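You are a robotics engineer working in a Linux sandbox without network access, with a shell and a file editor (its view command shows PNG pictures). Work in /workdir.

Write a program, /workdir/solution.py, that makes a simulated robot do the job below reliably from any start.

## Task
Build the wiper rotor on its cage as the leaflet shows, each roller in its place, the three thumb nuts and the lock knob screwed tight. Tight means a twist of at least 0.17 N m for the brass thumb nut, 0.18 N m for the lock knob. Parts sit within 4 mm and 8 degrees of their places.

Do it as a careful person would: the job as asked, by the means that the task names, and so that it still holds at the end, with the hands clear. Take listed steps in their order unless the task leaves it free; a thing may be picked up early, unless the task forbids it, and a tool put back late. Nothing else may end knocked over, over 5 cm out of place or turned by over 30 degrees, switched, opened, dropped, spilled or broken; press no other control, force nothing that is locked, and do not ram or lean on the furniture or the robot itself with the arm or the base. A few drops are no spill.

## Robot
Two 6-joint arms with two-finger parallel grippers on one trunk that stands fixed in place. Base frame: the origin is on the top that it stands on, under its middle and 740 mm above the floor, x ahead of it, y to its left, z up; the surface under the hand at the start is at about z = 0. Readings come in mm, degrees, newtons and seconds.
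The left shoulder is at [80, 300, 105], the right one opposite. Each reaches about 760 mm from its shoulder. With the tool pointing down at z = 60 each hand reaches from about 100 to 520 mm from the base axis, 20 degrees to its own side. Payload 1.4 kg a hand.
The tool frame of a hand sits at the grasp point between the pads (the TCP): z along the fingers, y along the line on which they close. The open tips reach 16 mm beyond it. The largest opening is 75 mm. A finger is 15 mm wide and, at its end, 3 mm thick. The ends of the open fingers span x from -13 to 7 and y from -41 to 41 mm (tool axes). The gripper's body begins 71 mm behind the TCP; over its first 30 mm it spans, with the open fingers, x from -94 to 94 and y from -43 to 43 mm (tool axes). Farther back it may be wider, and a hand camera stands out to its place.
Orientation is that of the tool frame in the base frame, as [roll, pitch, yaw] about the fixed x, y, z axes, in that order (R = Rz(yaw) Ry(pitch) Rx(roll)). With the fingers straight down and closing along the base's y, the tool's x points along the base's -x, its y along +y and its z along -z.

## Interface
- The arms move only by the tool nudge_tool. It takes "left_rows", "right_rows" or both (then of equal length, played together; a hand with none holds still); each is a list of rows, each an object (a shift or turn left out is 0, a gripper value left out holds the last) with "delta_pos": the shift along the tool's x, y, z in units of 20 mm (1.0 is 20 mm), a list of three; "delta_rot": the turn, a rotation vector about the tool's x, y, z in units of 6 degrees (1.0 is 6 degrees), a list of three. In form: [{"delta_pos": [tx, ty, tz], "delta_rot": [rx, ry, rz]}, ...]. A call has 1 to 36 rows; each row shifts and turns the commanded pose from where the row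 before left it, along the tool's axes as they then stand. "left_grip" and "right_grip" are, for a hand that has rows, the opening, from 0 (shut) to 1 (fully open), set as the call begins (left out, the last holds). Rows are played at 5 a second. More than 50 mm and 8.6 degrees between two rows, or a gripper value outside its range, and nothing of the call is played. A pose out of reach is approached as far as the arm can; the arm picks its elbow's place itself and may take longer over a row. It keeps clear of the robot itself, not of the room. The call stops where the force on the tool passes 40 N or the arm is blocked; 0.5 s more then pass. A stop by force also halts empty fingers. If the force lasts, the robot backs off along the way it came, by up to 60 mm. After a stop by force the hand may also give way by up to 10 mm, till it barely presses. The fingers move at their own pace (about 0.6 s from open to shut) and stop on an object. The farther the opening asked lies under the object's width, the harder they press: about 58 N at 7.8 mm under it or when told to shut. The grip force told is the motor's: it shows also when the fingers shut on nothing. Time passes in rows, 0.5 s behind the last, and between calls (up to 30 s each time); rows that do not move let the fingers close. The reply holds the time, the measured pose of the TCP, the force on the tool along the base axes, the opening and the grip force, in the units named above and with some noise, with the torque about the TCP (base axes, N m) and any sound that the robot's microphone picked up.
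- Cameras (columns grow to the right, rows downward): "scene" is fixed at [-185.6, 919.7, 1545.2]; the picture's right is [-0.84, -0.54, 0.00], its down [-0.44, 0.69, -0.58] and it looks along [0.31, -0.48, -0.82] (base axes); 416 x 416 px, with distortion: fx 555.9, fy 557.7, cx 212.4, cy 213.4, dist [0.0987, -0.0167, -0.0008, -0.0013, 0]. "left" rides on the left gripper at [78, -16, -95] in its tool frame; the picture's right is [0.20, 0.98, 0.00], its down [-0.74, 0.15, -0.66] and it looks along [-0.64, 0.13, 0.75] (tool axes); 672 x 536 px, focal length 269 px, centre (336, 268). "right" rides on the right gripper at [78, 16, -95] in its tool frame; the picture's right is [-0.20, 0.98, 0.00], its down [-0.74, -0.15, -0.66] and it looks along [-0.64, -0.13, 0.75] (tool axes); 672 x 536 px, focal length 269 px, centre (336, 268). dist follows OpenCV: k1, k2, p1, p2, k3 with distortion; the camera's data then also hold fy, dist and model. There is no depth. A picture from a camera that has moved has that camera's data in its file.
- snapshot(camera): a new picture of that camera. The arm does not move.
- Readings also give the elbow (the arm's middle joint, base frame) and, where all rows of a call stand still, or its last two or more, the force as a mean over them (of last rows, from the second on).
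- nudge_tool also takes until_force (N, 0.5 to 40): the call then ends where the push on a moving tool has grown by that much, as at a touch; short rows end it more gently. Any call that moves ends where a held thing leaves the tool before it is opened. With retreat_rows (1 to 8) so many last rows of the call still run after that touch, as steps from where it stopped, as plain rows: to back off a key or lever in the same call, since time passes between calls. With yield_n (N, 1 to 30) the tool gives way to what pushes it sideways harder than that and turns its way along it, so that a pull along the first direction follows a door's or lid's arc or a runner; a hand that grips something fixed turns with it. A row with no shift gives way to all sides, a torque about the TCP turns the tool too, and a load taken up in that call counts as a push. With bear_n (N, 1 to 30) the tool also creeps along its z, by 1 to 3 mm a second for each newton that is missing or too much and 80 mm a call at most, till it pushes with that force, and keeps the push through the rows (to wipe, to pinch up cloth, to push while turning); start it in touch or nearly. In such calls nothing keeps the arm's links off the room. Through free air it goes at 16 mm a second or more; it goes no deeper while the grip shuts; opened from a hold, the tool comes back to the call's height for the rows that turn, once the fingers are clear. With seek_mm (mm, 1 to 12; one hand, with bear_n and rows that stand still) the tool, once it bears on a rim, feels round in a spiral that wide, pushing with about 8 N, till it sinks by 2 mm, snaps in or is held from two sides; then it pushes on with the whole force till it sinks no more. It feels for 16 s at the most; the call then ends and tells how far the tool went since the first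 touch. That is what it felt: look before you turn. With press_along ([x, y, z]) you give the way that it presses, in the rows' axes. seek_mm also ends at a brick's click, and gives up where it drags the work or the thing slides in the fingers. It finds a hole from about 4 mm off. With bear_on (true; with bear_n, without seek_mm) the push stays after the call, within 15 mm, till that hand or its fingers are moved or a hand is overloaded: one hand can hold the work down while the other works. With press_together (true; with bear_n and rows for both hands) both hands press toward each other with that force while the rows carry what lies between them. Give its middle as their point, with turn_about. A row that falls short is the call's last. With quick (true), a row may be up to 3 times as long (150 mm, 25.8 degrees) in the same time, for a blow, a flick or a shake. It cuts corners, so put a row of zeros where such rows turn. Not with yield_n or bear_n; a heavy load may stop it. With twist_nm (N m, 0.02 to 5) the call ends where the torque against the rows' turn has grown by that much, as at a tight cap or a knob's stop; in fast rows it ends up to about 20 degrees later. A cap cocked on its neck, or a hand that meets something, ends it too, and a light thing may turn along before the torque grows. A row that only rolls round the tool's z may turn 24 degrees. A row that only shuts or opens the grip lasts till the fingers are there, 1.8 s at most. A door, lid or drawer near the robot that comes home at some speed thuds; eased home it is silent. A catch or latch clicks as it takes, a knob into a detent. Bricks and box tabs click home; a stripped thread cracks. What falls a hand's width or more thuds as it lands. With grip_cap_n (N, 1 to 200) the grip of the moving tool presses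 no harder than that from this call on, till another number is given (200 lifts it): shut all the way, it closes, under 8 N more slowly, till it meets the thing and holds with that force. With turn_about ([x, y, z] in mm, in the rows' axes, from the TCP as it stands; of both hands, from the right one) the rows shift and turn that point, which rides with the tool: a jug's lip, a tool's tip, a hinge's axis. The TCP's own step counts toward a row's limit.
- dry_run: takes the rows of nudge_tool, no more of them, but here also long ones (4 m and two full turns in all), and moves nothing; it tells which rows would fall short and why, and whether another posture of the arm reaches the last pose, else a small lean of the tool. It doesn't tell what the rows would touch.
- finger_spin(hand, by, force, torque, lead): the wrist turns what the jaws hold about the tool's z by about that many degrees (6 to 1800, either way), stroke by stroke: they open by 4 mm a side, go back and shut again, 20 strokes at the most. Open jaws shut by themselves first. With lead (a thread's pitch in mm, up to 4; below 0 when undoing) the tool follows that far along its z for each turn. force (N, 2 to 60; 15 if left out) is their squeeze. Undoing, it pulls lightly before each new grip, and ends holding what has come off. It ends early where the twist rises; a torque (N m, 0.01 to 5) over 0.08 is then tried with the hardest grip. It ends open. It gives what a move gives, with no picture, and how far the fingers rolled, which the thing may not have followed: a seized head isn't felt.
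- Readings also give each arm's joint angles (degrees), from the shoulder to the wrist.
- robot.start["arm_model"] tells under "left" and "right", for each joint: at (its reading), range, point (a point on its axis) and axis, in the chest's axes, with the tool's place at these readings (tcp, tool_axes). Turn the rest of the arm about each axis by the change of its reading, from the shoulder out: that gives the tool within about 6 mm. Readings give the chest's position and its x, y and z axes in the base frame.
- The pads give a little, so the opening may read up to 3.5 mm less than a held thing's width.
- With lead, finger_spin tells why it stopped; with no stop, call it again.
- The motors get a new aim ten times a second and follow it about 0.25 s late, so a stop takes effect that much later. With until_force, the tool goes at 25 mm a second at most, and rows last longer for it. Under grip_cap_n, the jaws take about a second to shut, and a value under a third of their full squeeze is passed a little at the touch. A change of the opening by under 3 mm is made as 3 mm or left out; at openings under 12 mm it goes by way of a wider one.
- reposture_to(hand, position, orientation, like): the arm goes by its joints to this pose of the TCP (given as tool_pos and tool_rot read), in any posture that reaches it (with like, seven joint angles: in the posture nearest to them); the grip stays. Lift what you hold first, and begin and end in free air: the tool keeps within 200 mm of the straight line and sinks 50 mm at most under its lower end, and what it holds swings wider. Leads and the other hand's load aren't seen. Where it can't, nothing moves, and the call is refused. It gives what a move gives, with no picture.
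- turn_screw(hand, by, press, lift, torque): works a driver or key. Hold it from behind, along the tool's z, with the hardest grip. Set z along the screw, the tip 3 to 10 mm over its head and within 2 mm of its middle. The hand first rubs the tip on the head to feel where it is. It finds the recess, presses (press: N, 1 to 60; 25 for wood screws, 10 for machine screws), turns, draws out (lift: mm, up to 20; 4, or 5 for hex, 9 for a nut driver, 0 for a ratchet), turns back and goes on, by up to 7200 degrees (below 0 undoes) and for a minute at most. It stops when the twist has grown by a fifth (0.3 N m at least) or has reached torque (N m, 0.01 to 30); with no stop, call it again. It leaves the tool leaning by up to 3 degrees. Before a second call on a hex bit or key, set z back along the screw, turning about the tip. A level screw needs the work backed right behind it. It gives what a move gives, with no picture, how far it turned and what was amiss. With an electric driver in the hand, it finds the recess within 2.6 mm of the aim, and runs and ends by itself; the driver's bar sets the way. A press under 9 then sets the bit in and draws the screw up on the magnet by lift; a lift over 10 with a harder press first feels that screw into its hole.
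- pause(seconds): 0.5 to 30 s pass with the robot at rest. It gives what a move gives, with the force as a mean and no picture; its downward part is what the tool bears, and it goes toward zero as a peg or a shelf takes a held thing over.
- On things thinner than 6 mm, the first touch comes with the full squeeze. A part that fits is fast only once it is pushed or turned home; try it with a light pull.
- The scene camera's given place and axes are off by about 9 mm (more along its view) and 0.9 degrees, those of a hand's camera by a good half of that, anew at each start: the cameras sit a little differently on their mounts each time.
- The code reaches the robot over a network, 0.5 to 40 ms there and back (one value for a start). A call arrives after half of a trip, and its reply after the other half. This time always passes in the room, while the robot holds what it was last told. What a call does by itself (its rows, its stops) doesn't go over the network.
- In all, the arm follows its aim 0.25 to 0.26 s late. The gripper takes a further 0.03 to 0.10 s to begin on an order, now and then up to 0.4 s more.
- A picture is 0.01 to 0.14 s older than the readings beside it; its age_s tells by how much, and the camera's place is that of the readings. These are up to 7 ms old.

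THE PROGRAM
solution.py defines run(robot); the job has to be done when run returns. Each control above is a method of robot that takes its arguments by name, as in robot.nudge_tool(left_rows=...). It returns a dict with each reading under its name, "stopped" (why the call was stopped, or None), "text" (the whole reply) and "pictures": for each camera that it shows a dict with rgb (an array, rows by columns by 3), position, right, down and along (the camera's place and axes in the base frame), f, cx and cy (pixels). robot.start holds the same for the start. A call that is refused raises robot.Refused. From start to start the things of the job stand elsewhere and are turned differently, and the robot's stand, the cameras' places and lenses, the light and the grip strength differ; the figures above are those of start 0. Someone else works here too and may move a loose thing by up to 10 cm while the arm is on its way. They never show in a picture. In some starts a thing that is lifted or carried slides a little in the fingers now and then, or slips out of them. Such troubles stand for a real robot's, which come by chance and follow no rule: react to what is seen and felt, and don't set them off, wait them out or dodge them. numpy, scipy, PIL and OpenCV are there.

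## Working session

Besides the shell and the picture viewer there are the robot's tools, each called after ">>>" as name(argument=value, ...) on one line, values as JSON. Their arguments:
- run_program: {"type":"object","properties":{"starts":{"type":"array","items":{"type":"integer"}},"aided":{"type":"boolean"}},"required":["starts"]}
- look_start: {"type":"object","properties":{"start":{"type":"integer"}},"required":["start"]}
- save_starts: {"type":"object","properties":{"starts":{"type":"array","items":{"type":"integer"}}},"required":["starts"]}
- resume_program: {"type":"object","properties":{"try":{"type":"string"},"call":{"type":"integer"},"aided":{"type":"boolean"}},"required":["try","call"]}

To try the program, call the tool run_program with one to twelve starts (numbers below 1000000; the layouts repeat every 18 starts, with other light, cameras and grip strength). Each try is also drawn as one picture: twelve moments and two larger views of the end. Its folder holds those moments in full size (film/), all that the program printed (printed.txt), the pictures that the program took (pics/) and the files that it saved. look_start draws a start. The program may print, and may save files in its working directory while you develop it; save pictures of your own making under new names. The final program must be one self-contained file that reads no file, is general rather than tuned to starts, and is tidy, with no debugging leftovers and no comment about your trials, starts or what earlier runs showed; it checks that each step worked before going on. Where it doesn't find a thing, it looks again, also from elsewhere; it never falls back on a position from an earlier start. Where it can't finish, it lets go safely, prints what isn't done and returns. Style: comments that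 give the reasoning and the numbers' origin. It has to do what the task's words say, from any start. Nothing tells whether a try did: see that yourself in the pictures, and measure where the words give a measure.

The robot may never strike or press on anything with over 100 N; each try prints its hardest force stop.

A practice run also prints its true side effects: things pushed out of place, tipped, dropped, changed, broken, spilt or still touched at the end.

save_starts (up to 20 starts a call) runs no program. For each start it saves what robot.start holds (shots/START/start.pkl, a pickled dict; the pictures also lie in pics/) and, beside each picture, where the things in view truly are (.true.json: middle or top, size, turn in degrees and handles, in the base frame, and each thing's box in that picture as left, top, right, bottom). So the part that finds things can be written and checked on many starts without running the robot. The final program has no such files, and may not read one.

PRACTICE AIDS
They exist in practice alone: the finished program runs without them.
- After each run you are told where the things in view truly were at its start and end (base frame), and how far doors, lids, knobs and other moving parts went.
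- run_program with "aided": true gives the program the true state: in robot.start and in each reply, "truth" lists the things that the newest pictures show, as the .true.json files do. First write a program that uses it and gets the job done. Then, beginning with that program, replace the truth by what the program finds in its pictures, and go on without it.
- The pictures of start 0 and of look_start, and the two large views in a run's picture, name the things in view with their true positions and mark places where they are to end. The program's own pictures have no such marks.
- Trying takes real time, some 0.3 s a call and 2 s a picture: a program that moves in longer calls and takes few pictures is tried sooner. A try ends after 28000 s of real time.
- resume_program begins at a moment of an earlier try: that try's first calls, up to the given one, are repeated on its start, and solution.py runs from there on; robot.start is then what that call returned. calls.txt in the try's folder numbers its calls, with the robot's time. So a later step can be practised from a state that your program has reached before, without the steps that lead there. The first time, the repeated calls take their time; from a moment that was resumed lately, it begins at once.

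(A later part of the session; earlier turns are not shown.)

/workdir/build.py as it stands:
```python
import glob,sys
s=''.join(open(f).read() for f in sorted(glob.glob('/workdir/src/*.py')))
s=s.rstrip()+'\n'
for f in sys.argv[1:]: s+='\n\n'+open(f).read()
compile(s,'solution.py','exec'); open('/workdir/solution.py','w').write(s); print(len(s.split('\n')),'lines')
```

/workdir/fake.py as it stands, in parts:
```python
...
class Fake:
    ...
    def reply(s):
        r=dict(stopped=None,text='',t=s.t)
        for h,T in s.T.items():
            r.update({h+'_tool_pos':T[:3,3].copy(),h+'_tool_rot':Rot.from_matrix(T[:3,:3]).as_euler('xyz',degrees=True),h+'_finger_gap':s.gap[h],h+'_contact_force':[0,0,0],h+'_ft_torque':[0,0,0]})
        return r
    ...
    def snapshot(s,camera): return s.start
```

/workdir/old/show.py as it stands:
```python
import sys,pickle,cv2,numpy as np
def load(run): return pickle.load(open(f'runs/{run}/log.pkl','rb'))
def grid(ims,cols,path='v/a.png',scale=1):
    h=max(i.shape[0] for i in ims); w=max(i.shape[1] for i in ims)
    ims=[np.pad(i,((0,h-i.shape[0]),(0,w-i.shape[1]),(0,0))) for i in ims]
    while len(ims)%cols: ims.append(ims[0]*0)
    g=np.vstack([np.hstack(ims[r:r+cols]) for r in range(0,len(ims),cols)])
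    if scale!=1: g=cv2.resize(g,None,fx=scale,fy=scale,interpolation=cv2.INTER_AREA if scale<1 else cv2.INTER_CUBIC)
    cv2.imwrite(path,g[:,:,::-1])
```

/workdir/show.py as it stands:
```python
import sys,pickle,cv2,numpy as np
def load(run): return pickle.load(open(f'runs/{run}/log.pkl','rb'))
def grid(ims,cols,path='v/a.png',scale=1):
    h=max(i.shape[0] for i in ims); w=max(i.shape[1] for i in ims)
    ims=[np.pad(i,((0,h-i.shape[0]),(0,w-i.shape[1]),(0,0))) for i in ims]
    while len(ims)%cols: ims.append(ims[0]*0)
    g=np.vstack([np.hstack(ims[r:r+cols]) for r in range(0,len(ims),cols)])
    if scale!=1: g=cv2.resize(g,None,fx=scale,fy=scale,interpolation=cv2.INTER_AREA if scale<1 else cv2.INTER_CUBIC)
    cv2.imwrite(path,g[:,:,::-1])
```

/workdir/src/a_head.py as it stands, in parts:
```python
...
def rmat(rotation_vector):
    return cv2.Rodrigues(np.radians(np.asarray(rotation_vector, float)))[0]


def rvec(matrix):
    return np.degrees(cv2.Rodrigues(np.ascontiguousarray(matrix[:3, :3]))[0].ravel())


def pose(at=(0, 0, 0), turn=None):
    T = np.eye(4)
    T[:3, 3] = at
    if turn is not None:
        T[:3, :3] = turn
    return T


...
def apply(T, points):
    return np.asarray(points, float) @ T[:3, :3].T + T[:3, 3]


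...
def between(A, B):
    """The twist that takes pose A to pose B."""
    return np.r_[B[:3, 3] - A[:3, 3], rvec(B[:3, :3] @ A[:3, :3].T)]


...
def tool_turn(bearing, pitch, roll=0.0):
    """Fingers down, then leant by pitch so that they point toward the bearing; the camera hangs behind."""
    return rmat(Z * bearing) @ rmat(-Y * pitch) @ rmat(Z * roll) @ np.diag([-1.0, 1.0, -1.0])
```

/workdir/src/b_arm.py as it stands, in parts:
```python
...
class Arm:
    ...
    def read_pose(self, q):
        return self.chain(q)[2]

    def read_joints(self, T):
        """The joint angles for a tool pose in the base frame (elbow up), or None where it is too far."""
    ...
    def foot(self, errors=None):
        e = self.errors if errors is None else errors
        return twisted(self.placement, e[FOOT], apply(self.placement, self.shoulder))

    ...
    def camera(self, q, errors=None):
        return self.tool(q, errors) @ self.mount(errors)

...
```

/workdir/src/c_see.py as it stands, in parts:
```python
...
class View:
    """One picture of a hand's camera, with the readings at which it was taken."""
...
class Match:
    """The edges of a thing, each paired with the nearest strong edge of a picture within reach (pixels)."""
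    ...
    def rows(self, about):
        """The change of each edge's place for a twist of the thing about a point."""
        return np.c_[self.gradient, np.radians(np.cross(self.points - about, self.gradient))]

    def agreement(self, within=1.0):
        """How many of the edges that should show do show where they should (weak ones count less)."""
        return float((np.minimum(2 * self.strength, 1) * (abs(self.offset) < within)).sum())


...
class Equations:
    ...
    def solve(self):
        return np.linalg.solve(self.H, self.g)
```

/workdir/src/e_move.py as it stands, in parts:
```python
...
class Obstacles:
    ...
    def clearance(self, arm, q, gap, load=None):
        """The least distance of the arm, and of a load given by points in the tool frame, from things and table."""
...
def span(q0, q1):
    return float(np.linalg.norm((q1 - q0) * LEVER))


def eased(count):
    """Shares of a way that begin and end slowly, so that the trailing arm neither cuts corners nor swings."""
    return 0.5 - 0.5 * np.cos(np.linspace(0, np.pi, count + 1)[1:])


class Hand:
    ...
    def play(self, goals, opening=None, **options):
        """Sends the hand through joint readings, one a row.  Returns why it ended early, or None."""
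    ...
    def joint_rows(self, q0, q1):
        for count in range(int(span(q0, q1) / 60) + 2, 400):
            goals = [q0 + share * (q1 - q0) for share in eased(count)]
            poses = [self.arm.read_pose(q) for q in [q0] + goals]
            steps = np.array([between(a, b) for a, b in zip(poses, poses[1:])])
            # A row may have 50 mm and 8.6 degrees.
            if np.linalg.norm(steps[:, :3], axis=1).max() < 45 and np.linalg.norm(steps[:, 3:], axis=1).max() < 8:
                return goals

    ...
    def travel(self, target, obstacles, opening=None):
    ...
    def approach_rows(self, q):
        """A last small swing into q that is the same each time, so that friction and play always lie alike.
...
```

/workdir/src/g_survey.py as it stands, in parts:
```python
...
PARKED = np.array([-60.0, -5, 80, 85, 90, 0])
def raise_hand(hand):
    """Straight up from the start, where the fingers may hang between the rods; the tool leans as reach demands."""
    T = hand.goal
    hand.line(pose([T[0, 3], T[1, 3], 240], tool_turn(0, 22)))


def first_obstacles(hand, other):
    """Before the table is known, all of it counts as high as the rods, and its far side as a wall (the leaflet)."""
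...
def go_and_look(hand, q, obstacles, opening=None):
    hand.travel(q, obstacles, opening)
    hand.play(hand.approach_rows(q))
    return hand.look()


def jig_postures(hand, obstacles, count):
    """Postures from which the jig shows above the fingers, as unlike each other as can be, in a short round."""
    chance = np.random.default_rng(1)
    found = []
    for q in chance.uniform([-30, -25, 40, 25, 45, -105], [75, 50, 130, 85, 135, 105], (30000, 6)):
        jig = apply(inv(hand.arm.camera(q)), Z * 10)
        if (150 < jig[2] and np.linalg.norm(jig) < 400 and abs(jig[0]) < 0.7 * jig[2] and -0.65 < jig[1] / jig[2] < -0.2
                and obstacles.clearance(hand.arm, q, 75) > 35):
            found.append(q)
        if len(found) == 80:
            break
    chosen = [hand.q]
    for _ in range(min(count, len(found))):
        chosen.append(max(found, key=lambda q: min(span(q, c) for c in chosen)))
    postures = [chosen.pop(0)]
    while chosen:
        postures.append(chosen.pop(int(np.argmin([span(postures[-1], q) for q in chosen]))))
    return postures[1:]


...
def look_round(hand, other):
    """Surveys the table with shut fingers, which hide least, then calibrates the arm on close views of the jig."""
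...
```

```bash
cd /workdir; export OMP_NUM_THREADS=1
python3 - <<'EOF'
s=open('src/g_survey.py').read()
s=s.replace('''        jig = apply(inv(hand.arm.camera(q)), Z * 10)
''','''        jig = apply(inv(hand.arm.read_pose(q) @ hand.arm.told_mount), middle)
''').replace('''    found = []
    for q in chance''','''    middle, found = apply(inv(hand.arm.foot()), Z * 10), []
    for q in chance''')
open('src/g_survey.py','w').write(s)
EOF
cat > hooks.py <<'EOF'
# ---- development only
import pickle
np.set_printoptions(precision=2,suppress=True,linewidth=220)
LOG=[]; TAG=['']; TRUTH={}
_look=Hand.look
def look(self):
    r=self.robot.snapshot(camera=self.name); pic=r['pictures'][self.name]
    v=View(self.arm,self.q,self.gap,pic)
    LOG.append(dict(h=self.name,q=self.q,gap=self.gap,tag=TAG[0],aim=self.aim.copy(),t=self.reply['t'],truth=r.get('truth'),errors=self.arm.errors.copy(),placement=self.arm.placement,mount=self.arm.told_mount,
        pic=dict(rgb=pic['rgb'],f=pic['f'],cx=pic['cx'],cy=pic['cy'])))
    v.n=len(LOG)-1
    return v
Hand.look=look
def save(**k): pickle.dump(dict(log=LOG,**k),open('log.pkl','wb'))
EOF
cat > exp.py <<'EOF'
def run(robot):
    L,R=Hand(robot,'left'),Hand(robot,'right')
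    try:
        for h in (L,R): raise_hand(h)
        for h,o in ((L,R),(R,L)): h.travel(PARKED,first_obstacles(h,o))
        for h,o in ((L,R),(R,L)):
            TAG[0]='round'; V=look_round(h,o)
            print(h.name,len(V),'jig',inv(h.arm.foot())[:3,3],'agree',np.array([Match(v,JIG,2).agreement()/max(1,len(Match(v,JIG,2).offset)) for v in V]))
        TAG[0]='leaf'
        for h,o in ((L,R),(R,L)):
            for y in (330,280):
                q=h.arm.solve(pose([70,y,270],tool_turn(0,38)))
                if q is not None and first_obstacles(h,o).clearance(h.arm,q,75)>20: go_and_look(h,q,first_obstacles(h,o))
            h.travel(PARKED,first_obstacles(h,o))
        h,o=R,L; q=np.array([-20,8,68,76,95,10.]); h.travel(q,first_obstacles(h,o))
        def err(): return between(h.arm.read_pose(q),h.arm.read_pose(h.q))[:3]
        def rep(name,rows):
            E=[];Q=[]
            for i in range(8): h.play(rows); E.append(err()); Q.append(h.q-q)
            print(name,'mean',np.mean(E,0),'sd',np.std(E,0),'q',np.mean(Q,0),np.std(Q,0))
        rep('std',h.approach_rows(q))
        b=h.approach_rows(q)[0]; rep('slow',[b,b]+[b+(q-b)*s for s in np.linspace(.1,1,10)]+[q,q])
        rep('step',[b,b,q,q,q])
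        rep('dither',[q+(b-q)*s for s in (.8,.8,-.6,-.6,.45,.45,-.3,-.3,.2,.2,-.1,-.1,0,0)])
        rep('still',[q]*3)
    finally: save()
EOF
python3 build.py hooks.py exp.py
```

```text
937 lines
```

>>> run_program(starts=[0,15,17], aided=true)

```text
start 0: the program ran to its end; ended at 286 s after 140 calls; force stops 0; side effects: none; picture: runs/007_start0/film.png
truly, at the start (base frame, mm): long roller middle [256.0, 218.0, 21.0], turned 140.0 degrees; short roller middle [345.0, 316.0, 11.0], turned 153.0 degrees; medium roller middle [330.0, 409.0, 16.0], turned 103.0 degrees; short roller middle [213.0, -44.0, 11.0], turned 20.0 degrees; long roller middle [301.0, 263.0, 21.0], turned -12.0 degrees; medium roller middle [132.0, 189.0, 16.0], turned 154.0 degrees; guide ring middle [394.0, -294.0, 15.0], turned -66.0 degrees; medium roller middle [231.0, 34.0, 16.0], turned 15.0 degrees; short roller middle [461.0, 159.0, 11.0], turned 16.0 degrees; medium roller middle [264.0, -26.0, 16.0], turned -12.0 degrees; short roller middle [461.0, 39.0, 11.0], turned 15.0 degrees; long roller middle [400.0, 37.0, 21.0], turned -132.0 degrees; drive spider middle [312.0, -516.0, 37.0], turned 174.0 degrees; spreader disc middle [163.0, -189.0, 7.0], turned -171.0 degrees; hex coupling middle [492.0, -68.0, 10.0], turned 35.0 degrees; brass thumb nut middle [578.0, -365.0, 7.0], turned 165.0 degrees
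truly, at the end (base frame, mm): short roller middle [213.0, -44.0, 11.0], turned 20.0 degrees; guide ring middle [394.0, -294.0, 15.0], turned -66.0 degrees; medium roller middle [231.0, 34.0, 16.0], turned 15.0 degrees; long roller middle [311.0, 134.0, 21.0], turned 160.0 degrees; short roller middle [461.0, 159.0, 11.0], turned 16.0 degrees; medium roller middle [264.0, -26.0, 16.0], turned -12.0 degrees; short roller middle [461.0, 39.0, 11.0], turned 15.0 degrees; long roller middle [400.0, 37.0, 21.0], turned -132.0 degrees; drive spider middle [312.0, -516.0, 37.0], turned 174.0 degrees; spreader disc middle [163.0, -189.0, 7.0], turned -171.0 degrees; hex coupling middle [492.0, -68.0, 10.0], turned 35.0 degrees; brass thumb nut middle [578.0, -365.0, 7.0], turned 165.0 degrees; brass thumb nut middle [151.0, -309.0, 7.0], turned 162.0 degrees; brass thumb nut middle [188.0, -98.0, 7.0], turned -1.0 degrees; lock knob middle [219.0, -341.0, 8.0], turned -20.0 degrees; wipes box middle [710.0, -540.0, 35.0], turned -86.0 degrees
left 14 jig [374.22 -68.91  -6.46] agree [0.   0.   0.91 0.93 0.94 0.91 0.92 0.94 0.91 0.95 0.91 0.9  0.9  0.93]
right 14 jig [356.21 -63.53  -2.74] agree [1.   0.91 0.9  0.88 0.91 0.9  0.94 0.9  0.92 0.91 0.9  0.91 0.89 0.89]
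std mean [ 0.48 -1.79  0.4 ] sd [0.22 0.3  0.22] q [-0.34  0.82 -1.22  0.83 -0.33 -0.47] [0.12 0.11 0.18 0.15 0.17 0.09]
slow mean [-0.62 -3.33  0.78] sd [0.64 0.52 0.65] q [-0.74  0.82 -1.34  1.   -0.6  -0.68] [0.13 0.08 0.27 0.25 0.08 0.06]
step mean [-1.75 -4.58  1.45] sd [0.33 0.21 0.56] q [-1.07  0.85 -1.58  1.28 -0.79 -0.71] [0.04 0.15 0.26 0.22 0.05 0.05]
dither mean [-1.6  -3.13  2.46] sd [0.2  0.51 0.56] q [-0.74  0.53 -1.34  1.06 -0.49 -0.45] [0.07 0.12 0.25 0.19 0.12 0.13]
still mean [-1.58 -2.68  3.29] sd [0.   0.   0.05] q [-0.7   0.69 -1.78  1.41 -0.54 -0.44] [0.   0.01 0.02 0.01 0.   0.  ]

start 15: the program ran to its end; ended at 251 s after 123 calls; force stops 0; side effects: none; picture: runs/007_start15/film.png
truly, at the start (base frame, mm): long roller middle [31.0, 447.0, 21.0], turned 146.0 degrees; short roller middle [419.0, 360.0, 11.0], turned 76.0 degrees; medium roller middle [434.0, 484.0, 16.0], turned 127.0 degrees; short roller middle [413.0, 411.0, 11.0], turned -46.0 degrees; long roller middle [484.0, 617.0, 21.0], turned -26.0 degrees; medium roller middle [279.0, 325.0, 16.0], turned 167.0 degrees; guide ring middle [469.0, 54.0, 11.0], turned -72.0 degrees; medium roller middle [329.0, 537.0, 16.0], turned 11.0 degrees; long roller middle [278.0, 274.0, 21.0], turned 57.0 degrees; short roller middle [424.0, 623.0, 11.0], turned -165.0 degrees; medium roller middle [272.0, 624.0, 16.0], turned 45.0 degrees; short roller middle [357.0, 387.0, 11.0], turned 94.0 degrees; long roller middle [289.0, 379.0, 21.0], turned 60.0 degrees; drive spider middle [369.0, -133.0, 37.0], turned 45.0 degrees; spreader disc middle [249.0, 126.0, 7.0], turned 131.0 degrees; hex coupling middle [187.0, 250.0, 10.0], turned 26.0 degrees
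truly, at the end (base frame, mm): long roller middle [31.0, 447.0, 21.0], turned 146.0 degrees; short roller middle [419.0, 360.0, 11.0], turned 76.0 degrees; medium roller middle [434.0, 484.0, 16.0], turned 127.0 degrees; short roller middle [413.0, 411.0, 11.0], turned -46.0 degrees; long roller middle [484.0, 617.0, 21.0], turned -26.0 degrees; medium roller middle [279.0, 325.0, 16.0], turned 167.0 degrees; guide ring middle [469.0, 54.0, 11.0], turned -72.0 degrees; medium roller middle [329.0, 537.0, 16.0], turned 11.0 degrees; short roller middle [424.0, 623.0, 11.0], turned -165.0 degrees; medium roller middle [272.0, 624.0, 16.0], turned 45.0 degrees; short roller middle [357.0, 387.0, 11.0], turned 94.0 degrees; long roller middle [289.0, 379.0, 21.0], turned 60.0 degrees; drive spider middle [369.0, -133.0, 37.0], turned 45.0 degrees; spreader disc middle [249.0, 126.0, 7.0], turned 131.0 degrees; hex coupling middle [187.0, 250.0, 10.0], turned 26.0 degrees; brass thumb nut middle [497.0, 230.0, 7.0], turned -20.0 degrees
left 14 jig [360.79 228.53  -1.63] agree [0.9  0.88 0.9  0.83 1.   0.   0.8  0.8  0.83 0.86 0.85 0.84 0.8  0.84]
right 9 jig [375.5  227.67  -1.93] agree [0.   0.   1.   0.94 0.93 0.92 0.92 0.95 0.94]
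std mean [ 0.47 -1.47 -0.11] sd [0.39 0.3  0.22] q [-0.3   0.67 -0.89  0.61 -0.3  -0.32] [0.08 0.07 0.1  0.09 0.18 0.12]
slow mean [-1.12 -2.89  0.41] sd [0.66 0.76 0.4 ] q [-0.72  0.53 -0.88  0.75 -0.6  -0.49] [0.18 0.16 0.29 0.22 0.17 0.12]
step mean [-2.13 -4.47  1.14] sd [0.33 0.33 0.72] q [-1.1   0.56 -1.11  0.97 -0.83 -0.69] [0.08 0.07 0.2  0.17 0.12 0.15]
dither mean [-1.93 -3.14  1.8 ] sd [0.42 0.32 0.46] q [-0.79  0.37 -0.99  0.87 -0.54 -0.38] [0.1  0.14 0.23 0.15 0.18 0.11]
still mean [-2.22 -2.68  2.69] sd [0.05 0.   0.05] q [-0.77  0.22 -1.    0.88 -0.64 -0.53] [0.   0.02 0.03 0.02 0.   0.  ]

start 17: the program ran to its end; ended at 245 s after 119 calls; force stops 0; side effects: none; picture: runs/007_start17/film.png
truly, at the start (base frame, mm): long roller middle [480.0, 117.0, 21.0], turned 116.0 degrees; short roller middle [286.0, 47.0, 11.0], turned 111.0 degrees; medium roller middle [515.0, -188.0, 16.0], turned 10.0 degrees; short roller middle [351.0, -114.0, 11.0], turned 21.0 degrees; long roller middle [161.0, -109.0, 21.0], turned 151.0 degrees; medium roller middle [403.0, -114.0, 16.0], turned 98.0 degrees; guide ring middle [535.0, -373.0, 4.0], turned -77.0 degrees; medium roller middle [256.0, 105.0, 16.0], turned 32.0 degrees; long roller middle [354.0, 15.0, 21.0], turned 33.0 degrees; short roller middle [371.0, 130.0, 11.0], turned 154.0 degrees; medium roller middle [93.0, -76.0, 16.0], turned -145.0 degrees; short roller middle [450.0, -175.0, 11.0], turned 45.0 degrees; long roller middle [464.0, -256.0, 21.0], turned -58.0 degrees; drive spider middle [555.0, -508.0, 37.0], turned 84.0 degrees; spreader disc middle [112.0, -451.0, 7.0], turned 104.0 degrees; brass thumb nut middle [356.0, -581.0, 7.0], turned -130.0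 degrees
truly, at the end (base frame, mm): long roller middle [480.0, 117.0, 21.0], turned 116.0 degrees; short roller middle [286.0, 47.0, 11.0], turned 111.0 degrees; medium roller middle [515.0, -188.0, 16.0], turned 10.0 degrees; long roller middle [161.0, -109.0, 21.0], turned 151.0 degrees; medium roller middle [403.0, -114.0, 16.0], turned 98.0 degrees; guide ring middle [535.0, -373.0, 4.0], turned -77.0 degrees; medium roller middle [256.0, 105.0, 16.0], turned 32.0 degrees; short roller middle [371.0, 130.0, 11.0], turned 154.0 degrees; medium roller middle [93.0, -76.0, 16.0], turned -145.0 degrees; short roller middle [450.0, -175.0, 11.0], turned 45.0 degrees; long roller middle [464.0, -256.0, 21.0], turned -58.0 degrees; drive spider middle [555.0, -508.0, 37.0], turned 84.0 degrees; spreader disc middle [112.0, -451.0, 7.0], turned 104.0 degrees; hex coupling middle [300.0, -141.0, 10.0], turned 1.0 degrees; brass thumb nut middle [356.0, -581.0, 7.0], turned -130.0 degrees; brass thumb nut middle [165.0, -274.0, 7.0], turned -118.0 degrees
left 9 jig [ 371.31 -277.25   -3.75] agree [0.   0.   0.42 0.46 0.9  0.91 0.93 0.92 0.87]
right 14 jig [ 370.37 -268.64   -4.4 ] agree [0.88 0.84 0.87 0.93 0.   0.   0.87 0.88 0.87 0.87 0.91 0.86 0.82 0.87]
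std mean [-0.17 -1.04 -0.59] sd [0.46 0.53 0.45] q [-0.25  0.34 -0.35  0.32 -0.24 -0.26] [0.15 0.13 0.26 0.19 0.18 0.14]
slow mean [-1.56 -1.79 -0.11] sd [0.72 0.77 0.47] q [-0.66  0.24 -0.4   0.53 -0.75 -0.46] [0.18 0.14 0.27 0.29 0.13 0.13]
step mean [-3.11 -3.04  0.21] sd [0.32 0.65 0.67] q [-0.86  0.15 -0.4   0.72 -0.61 -0.53] [0.11 0.23 0.45 0.34 0.15 0.15]
dither mean [-2.58 -1.98  0.61] sd [0.46 0.24 0.58] q [-0.56 -0.05 -0.19  0.47 -0.32 -0.33] [0.1  0.15 0.3  0.21 0.2  0.11]
still mean [-2.58 -1.14  1.  ] sd [0.05 0.05 0.07] q [-0.45 -0.16 -0.12  0.44 -0.38 -0.4 ] [0.01 0.02 0.04 0.02 0.02 0.04]
```

```bash
cd /workdir; export OMP_NUM_THREADS=1; tail -22 runs/007_start0/calls.txt | cut -c1-300 | sed -n '1,3p;20,22p'; cat > t1.py <<'EOF'
exec(open('dev.py').read())
for s in (0,15,17):
    L=pickle.load(open(f'runs/007_start{s}/log.pkl','rb'))['log']
    for h in ('left','right'):
        E=np.array([l['aim']-l['q'] for l in L if l['h']==h]); print(s,h); print(E.T if s==0 else (E.mean(0),E.std(0)))
EOF
python3 t1.py
```

```text
119 242.9 s nudge_tool
120 244.4 s nudge_tool
121 245.9 s nudge_tool
138 283.4 s nudge_tool
139 284.5 s nudge_tool
140 285.6 s nudge_tool
0 left
[[ 0.24  0.13  0.38  0.34  0.3   0.37  0.52  0.5   0.4   0.34  0.25  0.28  0.38  0.11  0.54  0.2 ]
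 [-0.17 -0.51 -0.25 -0.31 -0.54 -0.43 -0.2  -0.04 -0.15 -0.16 -0.31  0.01 -0.28 -0.01 -0.24 -0.4 ]
 [-0.13  0.28  0.15  0.27  0.44  0.36  0.32 -0.12  0.2   0.24  0.82  0.21  0.69  0.12  0.1   0.45]
 [-0.   -0.33 -0.24 -0.3  -0.5  -0.64 -0.34 -0.01 -0.15 -0.33 -0.84 -0.26 -0.68 -0.18 -0.06 -0.57]
 [ 0.32  0.13  0.24  0.28  0.41  0.5   0.54  0.7   0.61  0.41  0.5   0.67  0.68  0.14  0.65  0.25]
 [ 0.16  0.37  0.23  0.36  0.62  0.63  0.36  0.31  0.42 -0.08  0.32  0.27  0.25  0.07  0.4   0.4 ]]
0 right
[[ 0.07  0.23  0.22  0.32  0.56  0.44  0.59  0.59  0.47  0.42  0.48  0.17  0.71  0.34]
 [-0.33 -0.62 -0.39 -0.51 -0.28 -0.34 -0.28 -0.34 -0.25 -0.21 -0.48 -0.59 -0.41 -0.23]
 [ 0.09  0.49  0.66  0.48  0.24  0.1   0.53  0.59  0.64  0.28  0.63  0.5   0.52  0.56]
 [ 0.07 -0.51 -0.52 -0.47  0.23  0.94 -0.59 -0.55 -0.57 -0.24 -0.68 -0.49 -0.55 -0.49]
 [ 0.09  0.25 -0.02  0.42  0.49  0.35  0.56  0.59  0.77  0.37  0.24  0.12  0.81  0.43]
 [ 0.    0.47  0.05  0.56  0.87  0.75  0.51  0.41  0.55  0.44  0.38  0.28  0.65  0.53]]
15 left
(array([ 0.39, -0.34,  0.35, -0.21,  0.35,  0.35]), array([0.19, 0.2 , 0.23, 0.32, 0.2 , 0.24]))
15 right
(array([ 0.3 , -0.3 ,  0.18, -0.27,  0.36,  0.37]), array([0.08, 0.27, 0.46, 0.42, 0.11, 0.22]))
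17 left
(array([ 0.39, -0.32,  0.28, -0.36,  0.41,  0.41]), array([0.14, 0.29, 0.42, 0.36, 0.16, 0.26]))
17 right
(array([ 0.18, -0.18,  0.26, -0.33,  0.15,  0.23]), array([0.19, 0.25, 0.31, 0.25, 0.18, 0.24]))
```

```bash
cd /workdir; export OMP_NUM_THREADS=1; cat > t1.py <<'EOF'
exec(open('dev.py').read())
A=Arm(-1,np.eye(4)); q=np.array([-20,8,68,76,95,10.]); b=q-np.array([.9,-.7,.9,-.9,1,1])
G=[[b,b]+[b+s*(q-b) for s in (.4,.7,.9,1,1)],[b,b]+[b+(q-b)*s for s in np.linspace(.1,1,10)]+[q,q],[b,b,q,q,q],[q+(b-q)*s for s in (.8,.8,-.6,-.6,.45,.45,-.3,-.3,.2,.2,-.1,-.1,0,0)]]
for name in ('round2','round3','after','mid'):
    T=A.read_pose(q); out=[]
    for g in G:
        E=[]
        for i in range(8):
            P=[A.read_pose(x) for x in [q]+g]
            for a,c in zip(P,P[1:]):
                s=inv(a)@c; p,w=s[:3,3],rvec(s)
                if name[0]=='r': n=int(name[-1]); p=np.round(p/20,n)*20; w=np.round(w/6,n)*6
                if name=='after': p=rmat(w)@p
                if name=='mid': p=rmat(w/2)@p
                T=T@pose(p,rmat(w))
            E.append(np.r_[between(A.read_pose(q),T)[:3],A.read_joints(T)-q])
        out.append(np.mean(E,0))
    print(name); print(np.array(out))
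EOF
python3 t1.py
```

```text
round2
[[ 0.32 -0.2  -0.73 -0.01 -0.    0.19 -0.19 -0.01 -0.01]
 [ 3.32  1.12 -4.5   0.84  1.52 -1.02  0.78  0.99 -0.22]
 [ 5.34  2.29 -6.92  1.5   2.7  -2.09  1.66  1.76 -0.38]
 [ 4.68  1.55 -6.59  1.09  2.23 -1.51  1.16  1.09 -0.78]]
round3
[[-0.03 -0.11  0.11 -0.04  0.04 -0.08  0.06 -0.05 -0.03]
 [-0.15 -0.26  0.44 -0.08  0.12 -0.27  0.21 -0.1  -0.14]
 [-0.26 -0.32  0.65 -0.09  0.15 -0.37  0.3  -0.11 -0.21]
 [-0.31 -0.28  0.65 -0.06  0.11 -0.32  0.27 -0.06 -0.25]]
after
[[ 0.1  -0.02 -0.13  0.    0.01  0.02 -0.03  0.    0.  ]
 [ 0.27 -0.05 -0.34  0.01  0.02  0.06 -0.08  0.    0.01]
 [ 0.49 -0.09 -0.62  0.02  0.04  0.11 -0.15  0.01  0.01]
 [ 0.97 -0.18 -1.21  0.03  0.08  0.22 -0.29  0.01  0.03]]
mid
[[ 0.05 -0.01 -0.06  0.    0.    0.01 -0.02  0.    0.  ]
 [ 0.13 -0.02 -0.17  0.    0.01  0.03 -0.04  0.    0.  ]
 [ 0.25 -0.04 -0.31  0.01  0.02  0.06 -0.08  0.    0.01]
 [ 0.49 -0.09 -0.61  0.02  0.04  0.11 -0.15  0.01  0.01]]
```

```bash
cd /workdir; export OMP_NUM_THREADS=1
python3 - <<'EOF'
s=open('src/e_move.py').read()
s=s.replace('''    return 0.5 - 0.5 * np.cos(np.linspace(0, np.pi, count + 1)[1:])
''','''    rows = np.arange(count)
    pace = np.minimum(np.minimum(rows, rows[::-1]) * 0.4 + 0.25, 1)
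    return np.cumsum(pace) / pace.sum()
''').replace("for count in range(int(span(q0, q1) / 60) + 2, 400):","for count in range(int(span(q0, q1) / 80) + 2, 400):").replace("max() < 45 and","max() < 48 and").replace("max() < 8:","max() < 8.4:")
open('src/e_move.py','w').write(s)
EOF
cat >> hooks.py <<'EOF'
import time,os
WALL={}
class Timed:
    def __init__(s,r): s.r=r; s.start=r.start; s.Refused=r.Refused; WALL['t0']=time.time()
    def __getattr__(s,n):
        f=getattr(s.r,n)
        def g(**k):
            t=time.time(); o=f(**k); WALL[n]=WALL.get(n,0)+time.time()-t; return o
        return g
def wall(): print('wall %.0f cpu %.0f'%(time.time()-WALL['t0'],time.process_time()),{k:round(v) for k,v in WALL.items() if k!='t0'})
EOF
cat > exp.py <<'EOF'
def run(robot):
    robot=Timed(robot)
    L,R=Hand(robot,'left'),Hand(robot,'right')
    try:
        for h in (L,R): raise_hand(h)
        for h,o in ((L,R),(R,L)): h.travel(PARKED,first_obstacles(h,o))
        for h,o in ((L,R),(R,L)):
            TAG[0]='round'; V=look_round(h,o)
            print(h.name,len(V),'jig',inv(h.arm.foot())[:3,3],'agree',np.percentile([Match(v,JIG,2).agreement()/max(1,len(Match(v,JIG,2).offset)) for v in V[6:]],[0,50]))
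        TAG[0]='leaf'
        for h,o in ((L,R),(R,L)):
            q=h.arm.solve(pose([70,330,270],tool_turn(0,38)))
            if q is not None and first_obstacles(h,o).clearance(h.arm,q,75)>20: go_and_look(h,q,first_obstacles(h,o)); break
    finally: save(); wall()
EOF
python3 build.py hooks.py exp.py
```

```text
937 lines
```

>>> run_program(starts=[1,2,3,4,5,6,7,8], aided=true)

```text
start 1: the program crashed; ended at 35 s after 22 calls; force stops 0; side effects: none; picture: runs/008_start1/film.png
truly, at the start (base frame, mm): short roller middle [317.0, 381.0, 11.0], turned 141.0 degrees; medium roller middle [160.0, 389.0, 16.0], turned -125.0 degrees; short roller middle [295.0, 257.0, 11.0], turned -47.0 degrees; long roller middle [419.0, 225.0, 21.0], turned -121.0 degrees; medium roller middle [272.0, -73.0, 16.0], turned 115.0 degrees; guide ring middle [421.0, -162.0, 16.0], turned -78.0 degrees; medium roller middle [439.0, 354.0, 16.0], turned 84.0 degrees; long roller middle [461.0, 212.0, 21.0], turned 9.0 degrees; short roller middle [206.0, 10.0, 11.0], turned -97.0 degrees; medium roller middle [334.0, 158.0, 16.0], turned -121.0 degrees; short roller middle [435.0, 466.0, 11.0], turned 117.0 degrees; long roller middle [401.0, 300.0, 21.0], turned 71.0 degrees; drive spider middle [265.0, -298.0, 37.0], turned 145.0 degrees; spreader disc middle [139.0, -68.0, 7.0], turned -118.0 degrees; hex coupling middle [221.0, -35.0, 10.0], turned 54.0 degrees; brass thumb nut middle [510.0, -250.0, 7.0], turned 109.0 degrees
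truly, at the end (base frame, mm): long roller middle [466.0, 21.0, 21.0], turned -30.0 degrees; short roller middle [317.0, 381.0, 11.0], turned 141.0 degrees; medium roller middle [160.0, 389.0, 16.0], turned -125.0 degrees; short roller middle [295.0, 257.0, 11.0], turned -47.0 degrees; long roller middle [419.0, 225.0, 21.0], turned -121.0 degrees; medium roller middle [272.0, -73.0, 16.0], turned 115.0 degrees; guide ring middle [421.0, -162.0, 16.0], turned -78.0 degrees; medium roller middle [439.0, 354.0, 16.0], turned 84.0 degrees; long roller middle [461.0, 212.0, 21.0], turned 9.0 degrees; short roller middle [206.0, 10.0, 11.0], turned -97.0 degrees; medium roller middle [334.0, 158.0, 16.0], turned -121.0 degrees; short roller middle [435.0, 466.0, 11.0], turned 117.0 degrees; long roller middle [401.0, 300.0, 21.0], turned 71.0 degrees; drive spider middle [265.0, -298.0, 37.0], turned 145.0 degrees; spreader disc middle [139.0, -68.0, 7.0], turned -118.0 degrees; hex coupling middle [221.0, -35.0, 10.0], turned 54.0 degrees
wall 57 cpu 1 {'nudge_tool': 46, 'snapshot': 9}
Traceback (most recent call last):
  File "solution.py", line 930, in run
    TAG[0]='round'; V=look_round(h,o)
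                      ~~~~~~~~~~^^^^^
  File "solution.py", line 887, in look_round
    place_arm(hand.arm, views)
    ~~~~~~~~~^^^^^^^^^^^^^^^^^
  File "solution.py", line 872, in place_arm
    raise Failed("the jig's coloured dots are not to be seen")
<run_path>.Failed: the jig's coloured dots are not to be seen

start 2: the program ran to its end; ended at 162 s after 87 calls; force stops 0; side effects: none; picture: runs/008_start2/film.png
truly, at the start (base frame, mm): short roller middle [466.0, -90.0, 11.0], turned 110.0 degrees; medium roller middle [195.0, -12.0, 16.0], turned -38.0 degrees; short roller middle [68.0, 52.0, 11.0], turned -79.0 degrees; long roller middle [115.0, 103.0, 21.0], turned 25.0 degrees; medium roller middle [184.0, -199.0, 16.0], turned -127.0 degrees; guide ring middle [338.0, -382.0, 11.0], turned -61.0 degrees; medium roller middle [250.0, 58.0, 16.0], turned 137.0 degrees; long roller middle [436.0, 106.0, 21.0], turned 114.0 degrees; medium roller middle [480.0, 76.0, 16.0], turned 177.0 degrees; short roller middle [248.0, -122.0, 11.0], turned 169.0 degrees; long roller middle [366.0, -34.0, 21.0], turned 5.0 degrees; drive spider middle [461.0, -539.0, 37.0], turned -122.0 degrees; spreader disc middle [346.0, -514.0, 7.0], turned -89.0 degrees; hex coupling middle [190.0, -412.0, 10.0], turned -7.0 degrees; brass thumb nut middle [505.0, -31.0, 7.0], turned -170.0 degrees; brass thumb nut middle [90.0, -133.0, 7.0], turned -171.0 degrees
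truly, at the end (base frame, mm): long roller middle [263.0, 151.0, 21.0], turned -126.0 degrees; short roller middle [68.0, 52.0, 11.0], turned -79.0 degrees; long roller middle [115.0, 103.0, 21.0], turned 25.0 degrees; medium roller middle [184.0, -199.0, 16.0], turned -127.0 degrees; guide ring middle [338.0, -382.0, 11.0], turned -61.0 degrees; long roller middle [436.0, 106.0, 21.0], turned 114.0 degrees; short roller middle [191.0, 216.0, 11.0], turned -88.0 degrees; medium roller middle [480.0, 76.0, 16.0], turned 177.0 degrees; short roller middle [248.0, -122.0, 11.0], turned 169.0 degrees; drive spider middle [461.0, -539.0, 37.0], turned -122.0 degrees; spreader disc middle [346.0, -514.0, 7.0], turned -89.0 degrees; hex coupling middle [190.0, -412.0, 10.0], turned -7.0 degrees; brass thumb nut middle [505.0, -31.0, 7.0], turned -170.0 degrees; brass thumb nut middle [90.0, -133.0, 7.0], turned -171.0 degrees; brass thumb nut middle [281.0, -282.0, 7.0], turned -105.0 degrees; lock knob middle [232.0, -351.0, 8.0], turned -3.0 degrees
left 12 jig [ 371.89 -174.16   -3.59] agree [0.9  0.91]
right 14 jig [ 379.47 -171.06   -5.04] agree [0.91 0.93]
wall 252 cpu 17 {'nudge_tool': 195, 'snapshot': 39}

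start 3: the program ran to its end; ended at 173 s after 93 calls; force stops 0; side effects: none; picture: runs/008_start3/film.png
truly, at the start (base frame, mm): long roller middle [118.0, 10.0, 21.0], turned 92.0 degrees; short roller middle [359.0, 286.0, 11.0], turned -85.0 degrees; medium roller middle [419.0, 186.0, 16.0], turned 69.0 degrees; short roller middle [554.0, 83.0, 11.0], turned 92.0 degrees; long roller middle [135.0, 96.0, 21.0], turned -59.0 degrees; guide ring middle [426.0, -135.0, 14.0], turned -69.0 degrees; medium roller middle [446.0, 358.0, 16.0], turned -98.0 degrees; long roller middle [424.0, 226.0, 21.0], turned -177.0 degrees; short roller middle [212.0, 266.0, 11.0], turned 134.0 degrees; medium roller middle [251.0, 148.0, 16.0], turned -62.0 degrees; short roller middle [230.0, 212.0, 11.0], turned 73.0 degrees; long roller middle [343.0, 135.0, 21.0], turned -77.0 degrees; drive spider middle [582.0, -176.0, 37.0], turned 42.0 degrees; spreader disc middle [208.0, -123.0, 7.0], turned -81.0 degrees; hex coupling middle [281.0, -90.0, 10.0], turned -96.0 degrees; brass thumb nut middle [261.0, -283.0, 7.0], turned 164.0 degrees
truly, at the end (base frame, mm): long roller middle [118.0, 10.0, 21.0], turned 92.0 degrees; short roller middle [359.0, 286.0, 11.0], turned -85.0 degrees; medium roller middle [419.0, 186.0, 16.0], turned 69.0 degrees; short roller middle [554.0, 83.0, 11.0], turned 92.0 degrees; long roller middle [135.0, 96.0, 21.0], turned -59.0 degrees; guide ring middle [426.0, -135.0, 14.0], turned -69.0 degrees; medium roller middle [446.0, 358.0, 16.0], turned -98.0 degrees; long roller middle [424.0, 226.0, 21.0], turned -177.0 degrees; short roller middle [212.0, 266.0, 11.0], turned 134.0 degrees; medium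 roller middle [251.0, 148.0, 16.0], turned -62.0 degrees; short roller middle [230.0, 212.0, 11.0], turned 73.0 degrees; long roller middle [343.0, 135.0, 21.0], turned -77.0 degrees; drive spider middle [582.0, -176.0, 37.0], turned 42.0 degrees; spreader disc middle [208.0, -123.0, 7.0], turned -81.0 degrees; hex coupling middle [281.0, -90.0, 10.0], turned -96.0 degrees; brass thumb nut middle [261.0, -283.0, 7.0], turned 164.0 degrees
left 14 jig [392.82  33.79  -8.  ] agree [0.87 0.91]
right 14 jig [372.52  26.57  -5.33] agree [0.88 0.92]
wall 253 cpu 20 {'nudge_tool': 195, 'snapshot': 38}

start 4: the program ran to its end; ended at 168 s after 93 calls; force stops 0; side effects: none; picture: runs/008_start4/film.png
truly, at the start (base frame, mm): long roller middle [337.0, 258.0, 21.0], turned 178.0 degrees; short roller middle [268.0, -157.0, 11.0], turned -156.0 degrees; medium roller middle [329.0, 74.0, 16.0], turned -30.0 degrees; short roller middle [210.0, 65.0, 11.0], turned -177.0 degrees; long roller middle [462.0, 118.0, 21.0], turned 115.0 degrees; medium roller middle [393.0, 263.0, 16.0], turned -151.0 degrees; guide ring middle [383.0, -235.0, 13.0], turned -70.0 degrees; medium roller middle [275.0, 96.0, 16.0], turned -67.0 degrees; long roller middle [358.0, 340.0, 21.0], turned -121.0 degrees; short roller middle [454.0, 276.0, 11.0], turned -42.0 degrees; medium roller middle [166.0, 101.0, 16.0], turned 5.0 degrees; short roller middle [519.0, -5.0, 11.0], turned -163.0 degrees; long roller middle [487.0, 72.0, 21.0], turned 35.0 degrees; drive spider middle [245.0, -376.0, 37.0], turned -110.0 degrees; spreader disc middle [250.0, -85.0, 7.0], turned 93.0 degrees; hex coupling middle [211.0, -146.0, 10.0], turned 90.0 degrees
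truly, at the end (base frame, mm): long roller middle [337.0, 258.0, 21.0], turned 178.0 degrees; short roller middle [268.0, -157.0, 11.0], turned -156.0 degrees; long roller middle [462.0, 118.0, 21.0], turned 115.0 degrees; medium roller middle [393.0, 263.0, 16.0], turned -151.0 degrees; guide ring middle [383.0, -235.0, 13.0], turned -70.0 degrees; long roller middle [358.0, 340.0, 21.0], turned -121.0 degrees; short roller middle [454.0, 276.0, 11.0], turned -42.0 degrees; drive spider middle [245.0, -376.0, 37.0], turned -110.0 degrees; spreader disc middle [250.0, -85.0, 7.0], turned 93.0 degrees; hex coupling middle [211.0, -146.0, 10.0], turned 90.0 degrees; brass thumb nut middle [475.0, -337.0, 7.0], turned -117.0 degrees; brass thumb nut middle [168.0, -63.0, 7.0], turned 61.0 degrees; lock knob middle [299.0, -513.0, 8.0], turned -8.0 degrees; rotor leaflet middle [634.0, 248.0, 133.0], turned -92.0 degrees
left 14 jig [374.54 -72.18  -8.86] agree [0.87 0.9 ]
right 14 jig [371.97 -66.    -5.6 ] agree [0.91 0.92]
wall 232 cpu 18 {'nudge_tool': 174, 'snapshot': 40}

start 5: the program ran to its end; ended at 179 s after 93 calls; force stops 0; side effects: none; picture: runs/008_start5/film.png
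truly, at the start (base frame, mm): long roller middle [368.0, 294.0, 21.0], turned -177.0 degrees; short roller middle [353.0, 480.0, 11.0], turned -80.0 degrees; medium roller middle [286.0, 299.0, 16.0], turned 124.0 degrees; short roller middle [266.0, 431.0, 11.0], turned -164.0 degrees; long roller middle [227.0, 77.0, 21.0], turned -66.0 degrees; medium roller middle [188.0, 318.0, 16.0], turned -163.0 degrees; guide ring middle [392.0, -40.0, 16.0], turned -70.0 degrees; medium roller middle [390.0, 342.0, 16.0], turned -77.0 degrees; long roller middle [107.0, 469.0, 21.0], turned -129.0 degrees; short roller middle [423.0, 561.0, 11.0], turned -108.0 degrees; medium roller middle [423.0, 425.0, 16.0], turned -5.0 degrees; short roller middle [244.0, 383.0, 11.0], turned 40.0 degrees; long roller middle [197.0, 175.0, 21.0], turned -18.0 degrees; drive spider middle [313.0, -202.0, 37.0], turned 166.0 degrees; brass thumb nut middle [324.0, 226.0, 7.0], turned -15.0 degrees; brass thumb nut middle [270.0, 146.0, 7.0], turned -151.0 degrees
truly, at the end (base frame, mm): long roller middle [368.0, 294.0, 21.0], turned -177.0 degrees; short roller middle [353.0, 480.0, 11.0], turned -80.0 degrees; medium roller middle [286.0, 299.0, 16.0], turned 124.0 degrees; short roller middle [266.0, 431.0, 11.0], turned -164.0 degrees; long roller middle [227.0, 77.0, 21.0], turned -66.0 degrees; medium roller middle [188.0, 318.0, 16.0], turned -163.0 degrees; guide ring middle [392.0, -40.0, 16.0], turned -70.0 degrees; medium roller middle [390.0, 342.0, 16.0], turned -77.0 degrees; long roller middle [107.0, 469.0, 21.0], turned -129.0 degrees; short roller middle [423.0, 561.0, 11.0], turned -108.0 degrees; medium roller middle [423.0, 425.0, 16.0], turned -5.0 degrees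; short roller middle [244.0, 383.0, 11.0], turned 40.0 degrees; long roller middle [197.0, 175.0, 21.0], turned -18.0 degrees; brass thumb nut middle [324.0, 226.0, 7.0], turned -15.0 degrees; brass thumb nut middle [270.0, 146.0, 7.0], turned -151.0 degrees; rotor leaflet middle [621.0, 339.0, 133.0], turned -93.0 degrees
left 14 jig [388.62 124.33  -4.9 ] agree [0.88 0.93]
right 14 jig [364.3  128.67  -5.18] agree [0.91 0.95]
wall 260 cpu 20 {'nudge_tool': 200, 'snapshot': 39}

start 6: the program ran to its end; ended at 172 s after 93 calls; force stops 0; side effects: none; picture: runs/008_start6/film.png
truly, at the start (base frame, mm): long roller middle [277.0, -15.0, 21.0], turned -141.0 degrees; short roller middle [231.0, -239.0, 11.0], turned -88.0 degrees; medium roller middle [290.0, 198.0, 16.0], turned 33.0 degrees; short roller middle [438.0, 99.0, 11.0], turned -149.0 degrees; medium roller middle [487.0, 14.0, 16.0], turned 115.0 degrees; guide ring middle [338.0, -253.0, 11.0], turned -65.0 degrees; medium roller middle [405.0, 368.0, 16.0], turned 163.0 degrees; long roller middle [214.0, 158.0, 21.0], turned -129.0 degrees; short roller middle [466.0, 226.0, 11.0], turned -81.0 degrees; medium roller middle [287.0, 81.0, 16.0], turned -135.0 degrees; short roller middle [84.0, 18.0, 11.0], turned -147.0 degrees; long roller middle [284.0, -106.0, 21.0], turned -7.0 degrees; drive spider middle [496.0, -431.0, 37.0], turned 39.0 degrees; spreader disc middle [235.0, -457.0, 7.0], turned 20.0 degrees; hex coupling middle [502.0, -182.0, 10.0], turned -45.0 degrees; brass thumb nut middle [332.0, -352.0, 7.0], turned -130.0 degrees
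truly, at the end (base frame, mm): long roller middle [277.0, -15.0, 21.0], turned -141.0 degrees; short roller middle [231.0, -239.0, 11.0], turned -88.0 degrees; short roller middle [438.0, 99.0, 11.0], turned -149.0 degrees; medium roller middle [487.0, 14.0, 16.0], turned 115.0 degrees; guide ring middle [338.0, -253.0, 11.0], turned -65.0 degrees; medium roller middle [405.0, 368.0, 16.0], turned 163.0 degrees; short roller middle [466.0, 226.0, 11.0], turned -81.0 degrees; medium roller middle [287.0, 81.0, 16.0], turned -135.0 degrees; short roller middle [84.0, 18.0, 11.0], turned -147.0 degrees; long roller middle [284.0, -106.0, 21.0], turned -7.0 degrees; drive spider middle [496.0, -431.0, 37.0], turned 39.0 degrees; spreader disc middle [235.0, -457.0, 7.0], turned 20.0 degrees; hex coupling middle [502.0, -182.0, 10.0], turned -45.0 degrees; brass thumb nut middle [332.0, -352.0, 7.0], turned -130.0 degrees; brass thumb nut middle [160.0, -33.0, 7.0], turned -156.0 degrees; brass thumb nut middle [194.0, -393.0, 7.0], turned -95.0 degrees
left 14 jig [366.15 -68.7   -2.96] agree [0.89 0.92]
right 14 jig [388.8  -66.19  -6.35] agree [0.88 0.92]
wall 254 cpu 19 {'nudge_tool': 196, 'snapshot': 37}

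start 7: the program crashed; ended at 74 s after 43 calls; force stops 0; side effects: none; picture: runs/008_start7/film.png
truly, at the start (base frame, mm): long roller middle [303.0, 151.0, 21.0], turned -180.0 degrees; medium roller middle [197.0, 208.0, 16.0], turned 146.0 degrees; short roller middle [235.0, 110.0, 11.0], turned 42.0 degrees; long roller middle [160.0, -83.0, 21.0], turned 166.0 degrees; medium roller middle [164.0, -160.0, 16.0], turned -137.0 degrees; guide ring middle [355.0, -310.0, 16.0], turned -70.0 degrees; medium roller middle [354.0, 189.0, 16.0], turned 118.0 degrees; long roller middle [323.0, 4.0, 21.0], turned -1.0 degrees; short roller middle [153.0, 263.0, 11.0], turned -125.0 degrees; short roller middle [316.0, 61.0, 11.0], turned 149.0 degrees; long roller middle [391.0, 38.0, 21.0], turned -4.0 degrees; drive spider middle [182.0, -317.0, 37.0], turned 141.0 degrees; spreader disc middle [481.0, -406.0, 7.0], turned -123.0 degrees; hex coupling middle [203.0, -504.0, 10.0], turned 88.0 degrees; brass thumb nut middle [488.0, -102.0, 7.0], turned 154.0 degrees; brass thumb nut middle [214.0, -460.0, 7.0], turned 21.0 degrees
truly, at the end (base frame, mm): long roller middle [303.0, 151.0, 21.0], turned -180.0 degrees; short roller middle [244.0, -220.0, 11.0], turned 143.0 degrees; medium roller middle [197.0, 208.0, 16.0], turned 146.0 degrees; short roller middle [235.0, 110.0, 11.0], turned 42.0 degrees; long roller middle [160.0, -83.0, 21.0], turned 166.0 degrees; medium roller middle [164.0, -160.0, 16.0], turned -137.0 degrees; guide ring middle [355.0, -310.0, 16.0], turned -70.0 degrees; medium roller middle [354.0, 189.0, 16.0], turned 118.0 degrees; long roller middle [323.0, 4.0, 21.0], turned -1.0 degrees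; short roller middle [153.0, 263.0, 11.0], turned -125.0 degrees; short roller middle [316.0, 61.0, 11.0], turned 149.0 degrees; long roller middle [391.0, 38.0, 21.0], turned -4.0 degrees; drive spider middle [182.0, -317.0, 37.0], turned 141.0 degrees; spreader disc middle [481.0, -406.0, 7.0], turned -123.0 degrees; hex coupling middle [203.0, -504.0, 10.0], turned 88.0 degrees; brass thumb nut middle [488.0, -102.0, 7.0], turned 154.0 degrees
wall 122 cpu 8 {'nudge_tool': 89, 'snapshot': 24}
Traceback (most recent call last):
  File "solution.py", line 930, in run
    TAG[0]='round'; V=look_round(h,o)
                      ~~~~~~~~~~^^^^^
  File "solution.py", line 889, in look_round
    views += [go_and_look(hand, q, obstacles, 75) for q in jig_postures(hand, obstacles, 8)]
              ~~~~~~~~~~~^^^^^^^^^^^^^^^^^^^^^^^^
  File "solution.py", line 843, in go_and_look
    hand.travel(q, obstacles, opening)
    ~~~~~~~~~~~^^^^^^^^^^^^^^^^^^^^^^^
  File "solution.py", line 684, in travel
    raise Failed(f"there is no free way for the {self.name} arm")
<run_path>.Failed: there is no free way for the left arm

start 8: the program crashed; ended at 36 s after 22 calls; force stops 0; side effects: none; picture: runs/008_start8/film.png
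truly, at the start (base frame, mm): long roller middle [34.0, 87.0, 21.0], turned 115.0 degrees; short roller middle [234.0, 15.0, 11.0], turned -121.0 degrees; medium roller middle [9.0, 200.0, 16.0], turned -111.0 degrees; short roller middle [325.0, -66.0, 11.0], turned 3.0 degrees; long roller middle [367.0, 138.0, 21.0], turned 88.0 degrees; medium roller middle [174.0, 274.0, 16.0], turned 8.0 degrees; guide ring middle [355.0, -160.0, 16.0], turned -70.0 degrees; medium roller middle [184.0, -94.0, 16.0], turned -101.0 degrees; long roller middle [164.0, 65.0, 21.0], turned 149.0 degrees; short roller middle [290.0, 182.0, 11.0], turned -175.0 degrees; medium roller middle [555.0, -19.0, 16.0], turned 20.0 degrees; short roller middle [140.0, 146.0, 11.0], turned 139.0 degrees; long roller middle [386.0, 192.0, 21.0], turned -72.0 degrees; drive spider middle [94.0, -93.0, 37.0], turned -97.0 degrees; spreader disc middle [372.0, -297.0, 7.0], turned 177.0 degrees; hex coupling middle [215.0, 193.0, 10.0], turned 80.0 degrees
truly, at the end (base frame, mm): long roller middle [34.0, 87.0, 21.0], turned 115.0 degrees; short roller middle [234.0, 15.0, 11.0], turned -121.0 degrees; medium roller middle [9.0, 200.0, 16.0], turned -111.0 degrees; short roller middle [325.0, -66.0, 11.0], turned 3.0 degrees; long roller middle [367.0, 138.0, 21.0], turned 88.0 degrees; medium roller middle [174.0, 274.0, 16.0], turned 8.0 degrees; guide ring middle [355.0, -160.0, 16.0], turned -70.0 degrees; medium roller middle [184.0, -94.0, 16.0], turned -101.0 degrees; long roller middle [164.0, 65.0, 21.0], turned 149.0 degrees; short roller middle [290.0, 182.0, 11.0], turned -175.0 degrees; medium roller middle [555.0, -19.0, 16.0], turned 20.0 degrees; short roller middle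 [140.0, 146.0, 11.0], turned 139.0 degrees; drive spider middle [94.0, -93.0, 37.0], turned -97.0 degrees; spreader disc middle [372.0, -297.0, 7.0], turned 177.0 degrees; hex coupling middle [215.0, 193.0, 10.0], turned 80.0 degrees; brass thumb nut middle [256.0, -159.0, 7.0], turned -93.0 degrees
wall 48 cpu 1 {'nudge_tool': 39, 'snapshot': 8}
Traceback (most recent call last):
  File "solution.py", line 930, in run
    TAG[0]='round'; V=look_round(h,o)
                      ~~~~~~~~~~^^^^^
  File "solution.py", line 887, in look_round
    place_arm(hand.arm, views)
    ~~~~~~~~~^^^^^^^^^^^^^^^^^
  File "solution.py", line 872, in place_arm
    raise Failed("the jig's coloured dots are not to be seen")
<run_path>.Failed: the jig's coloured dots are not to be seen
```

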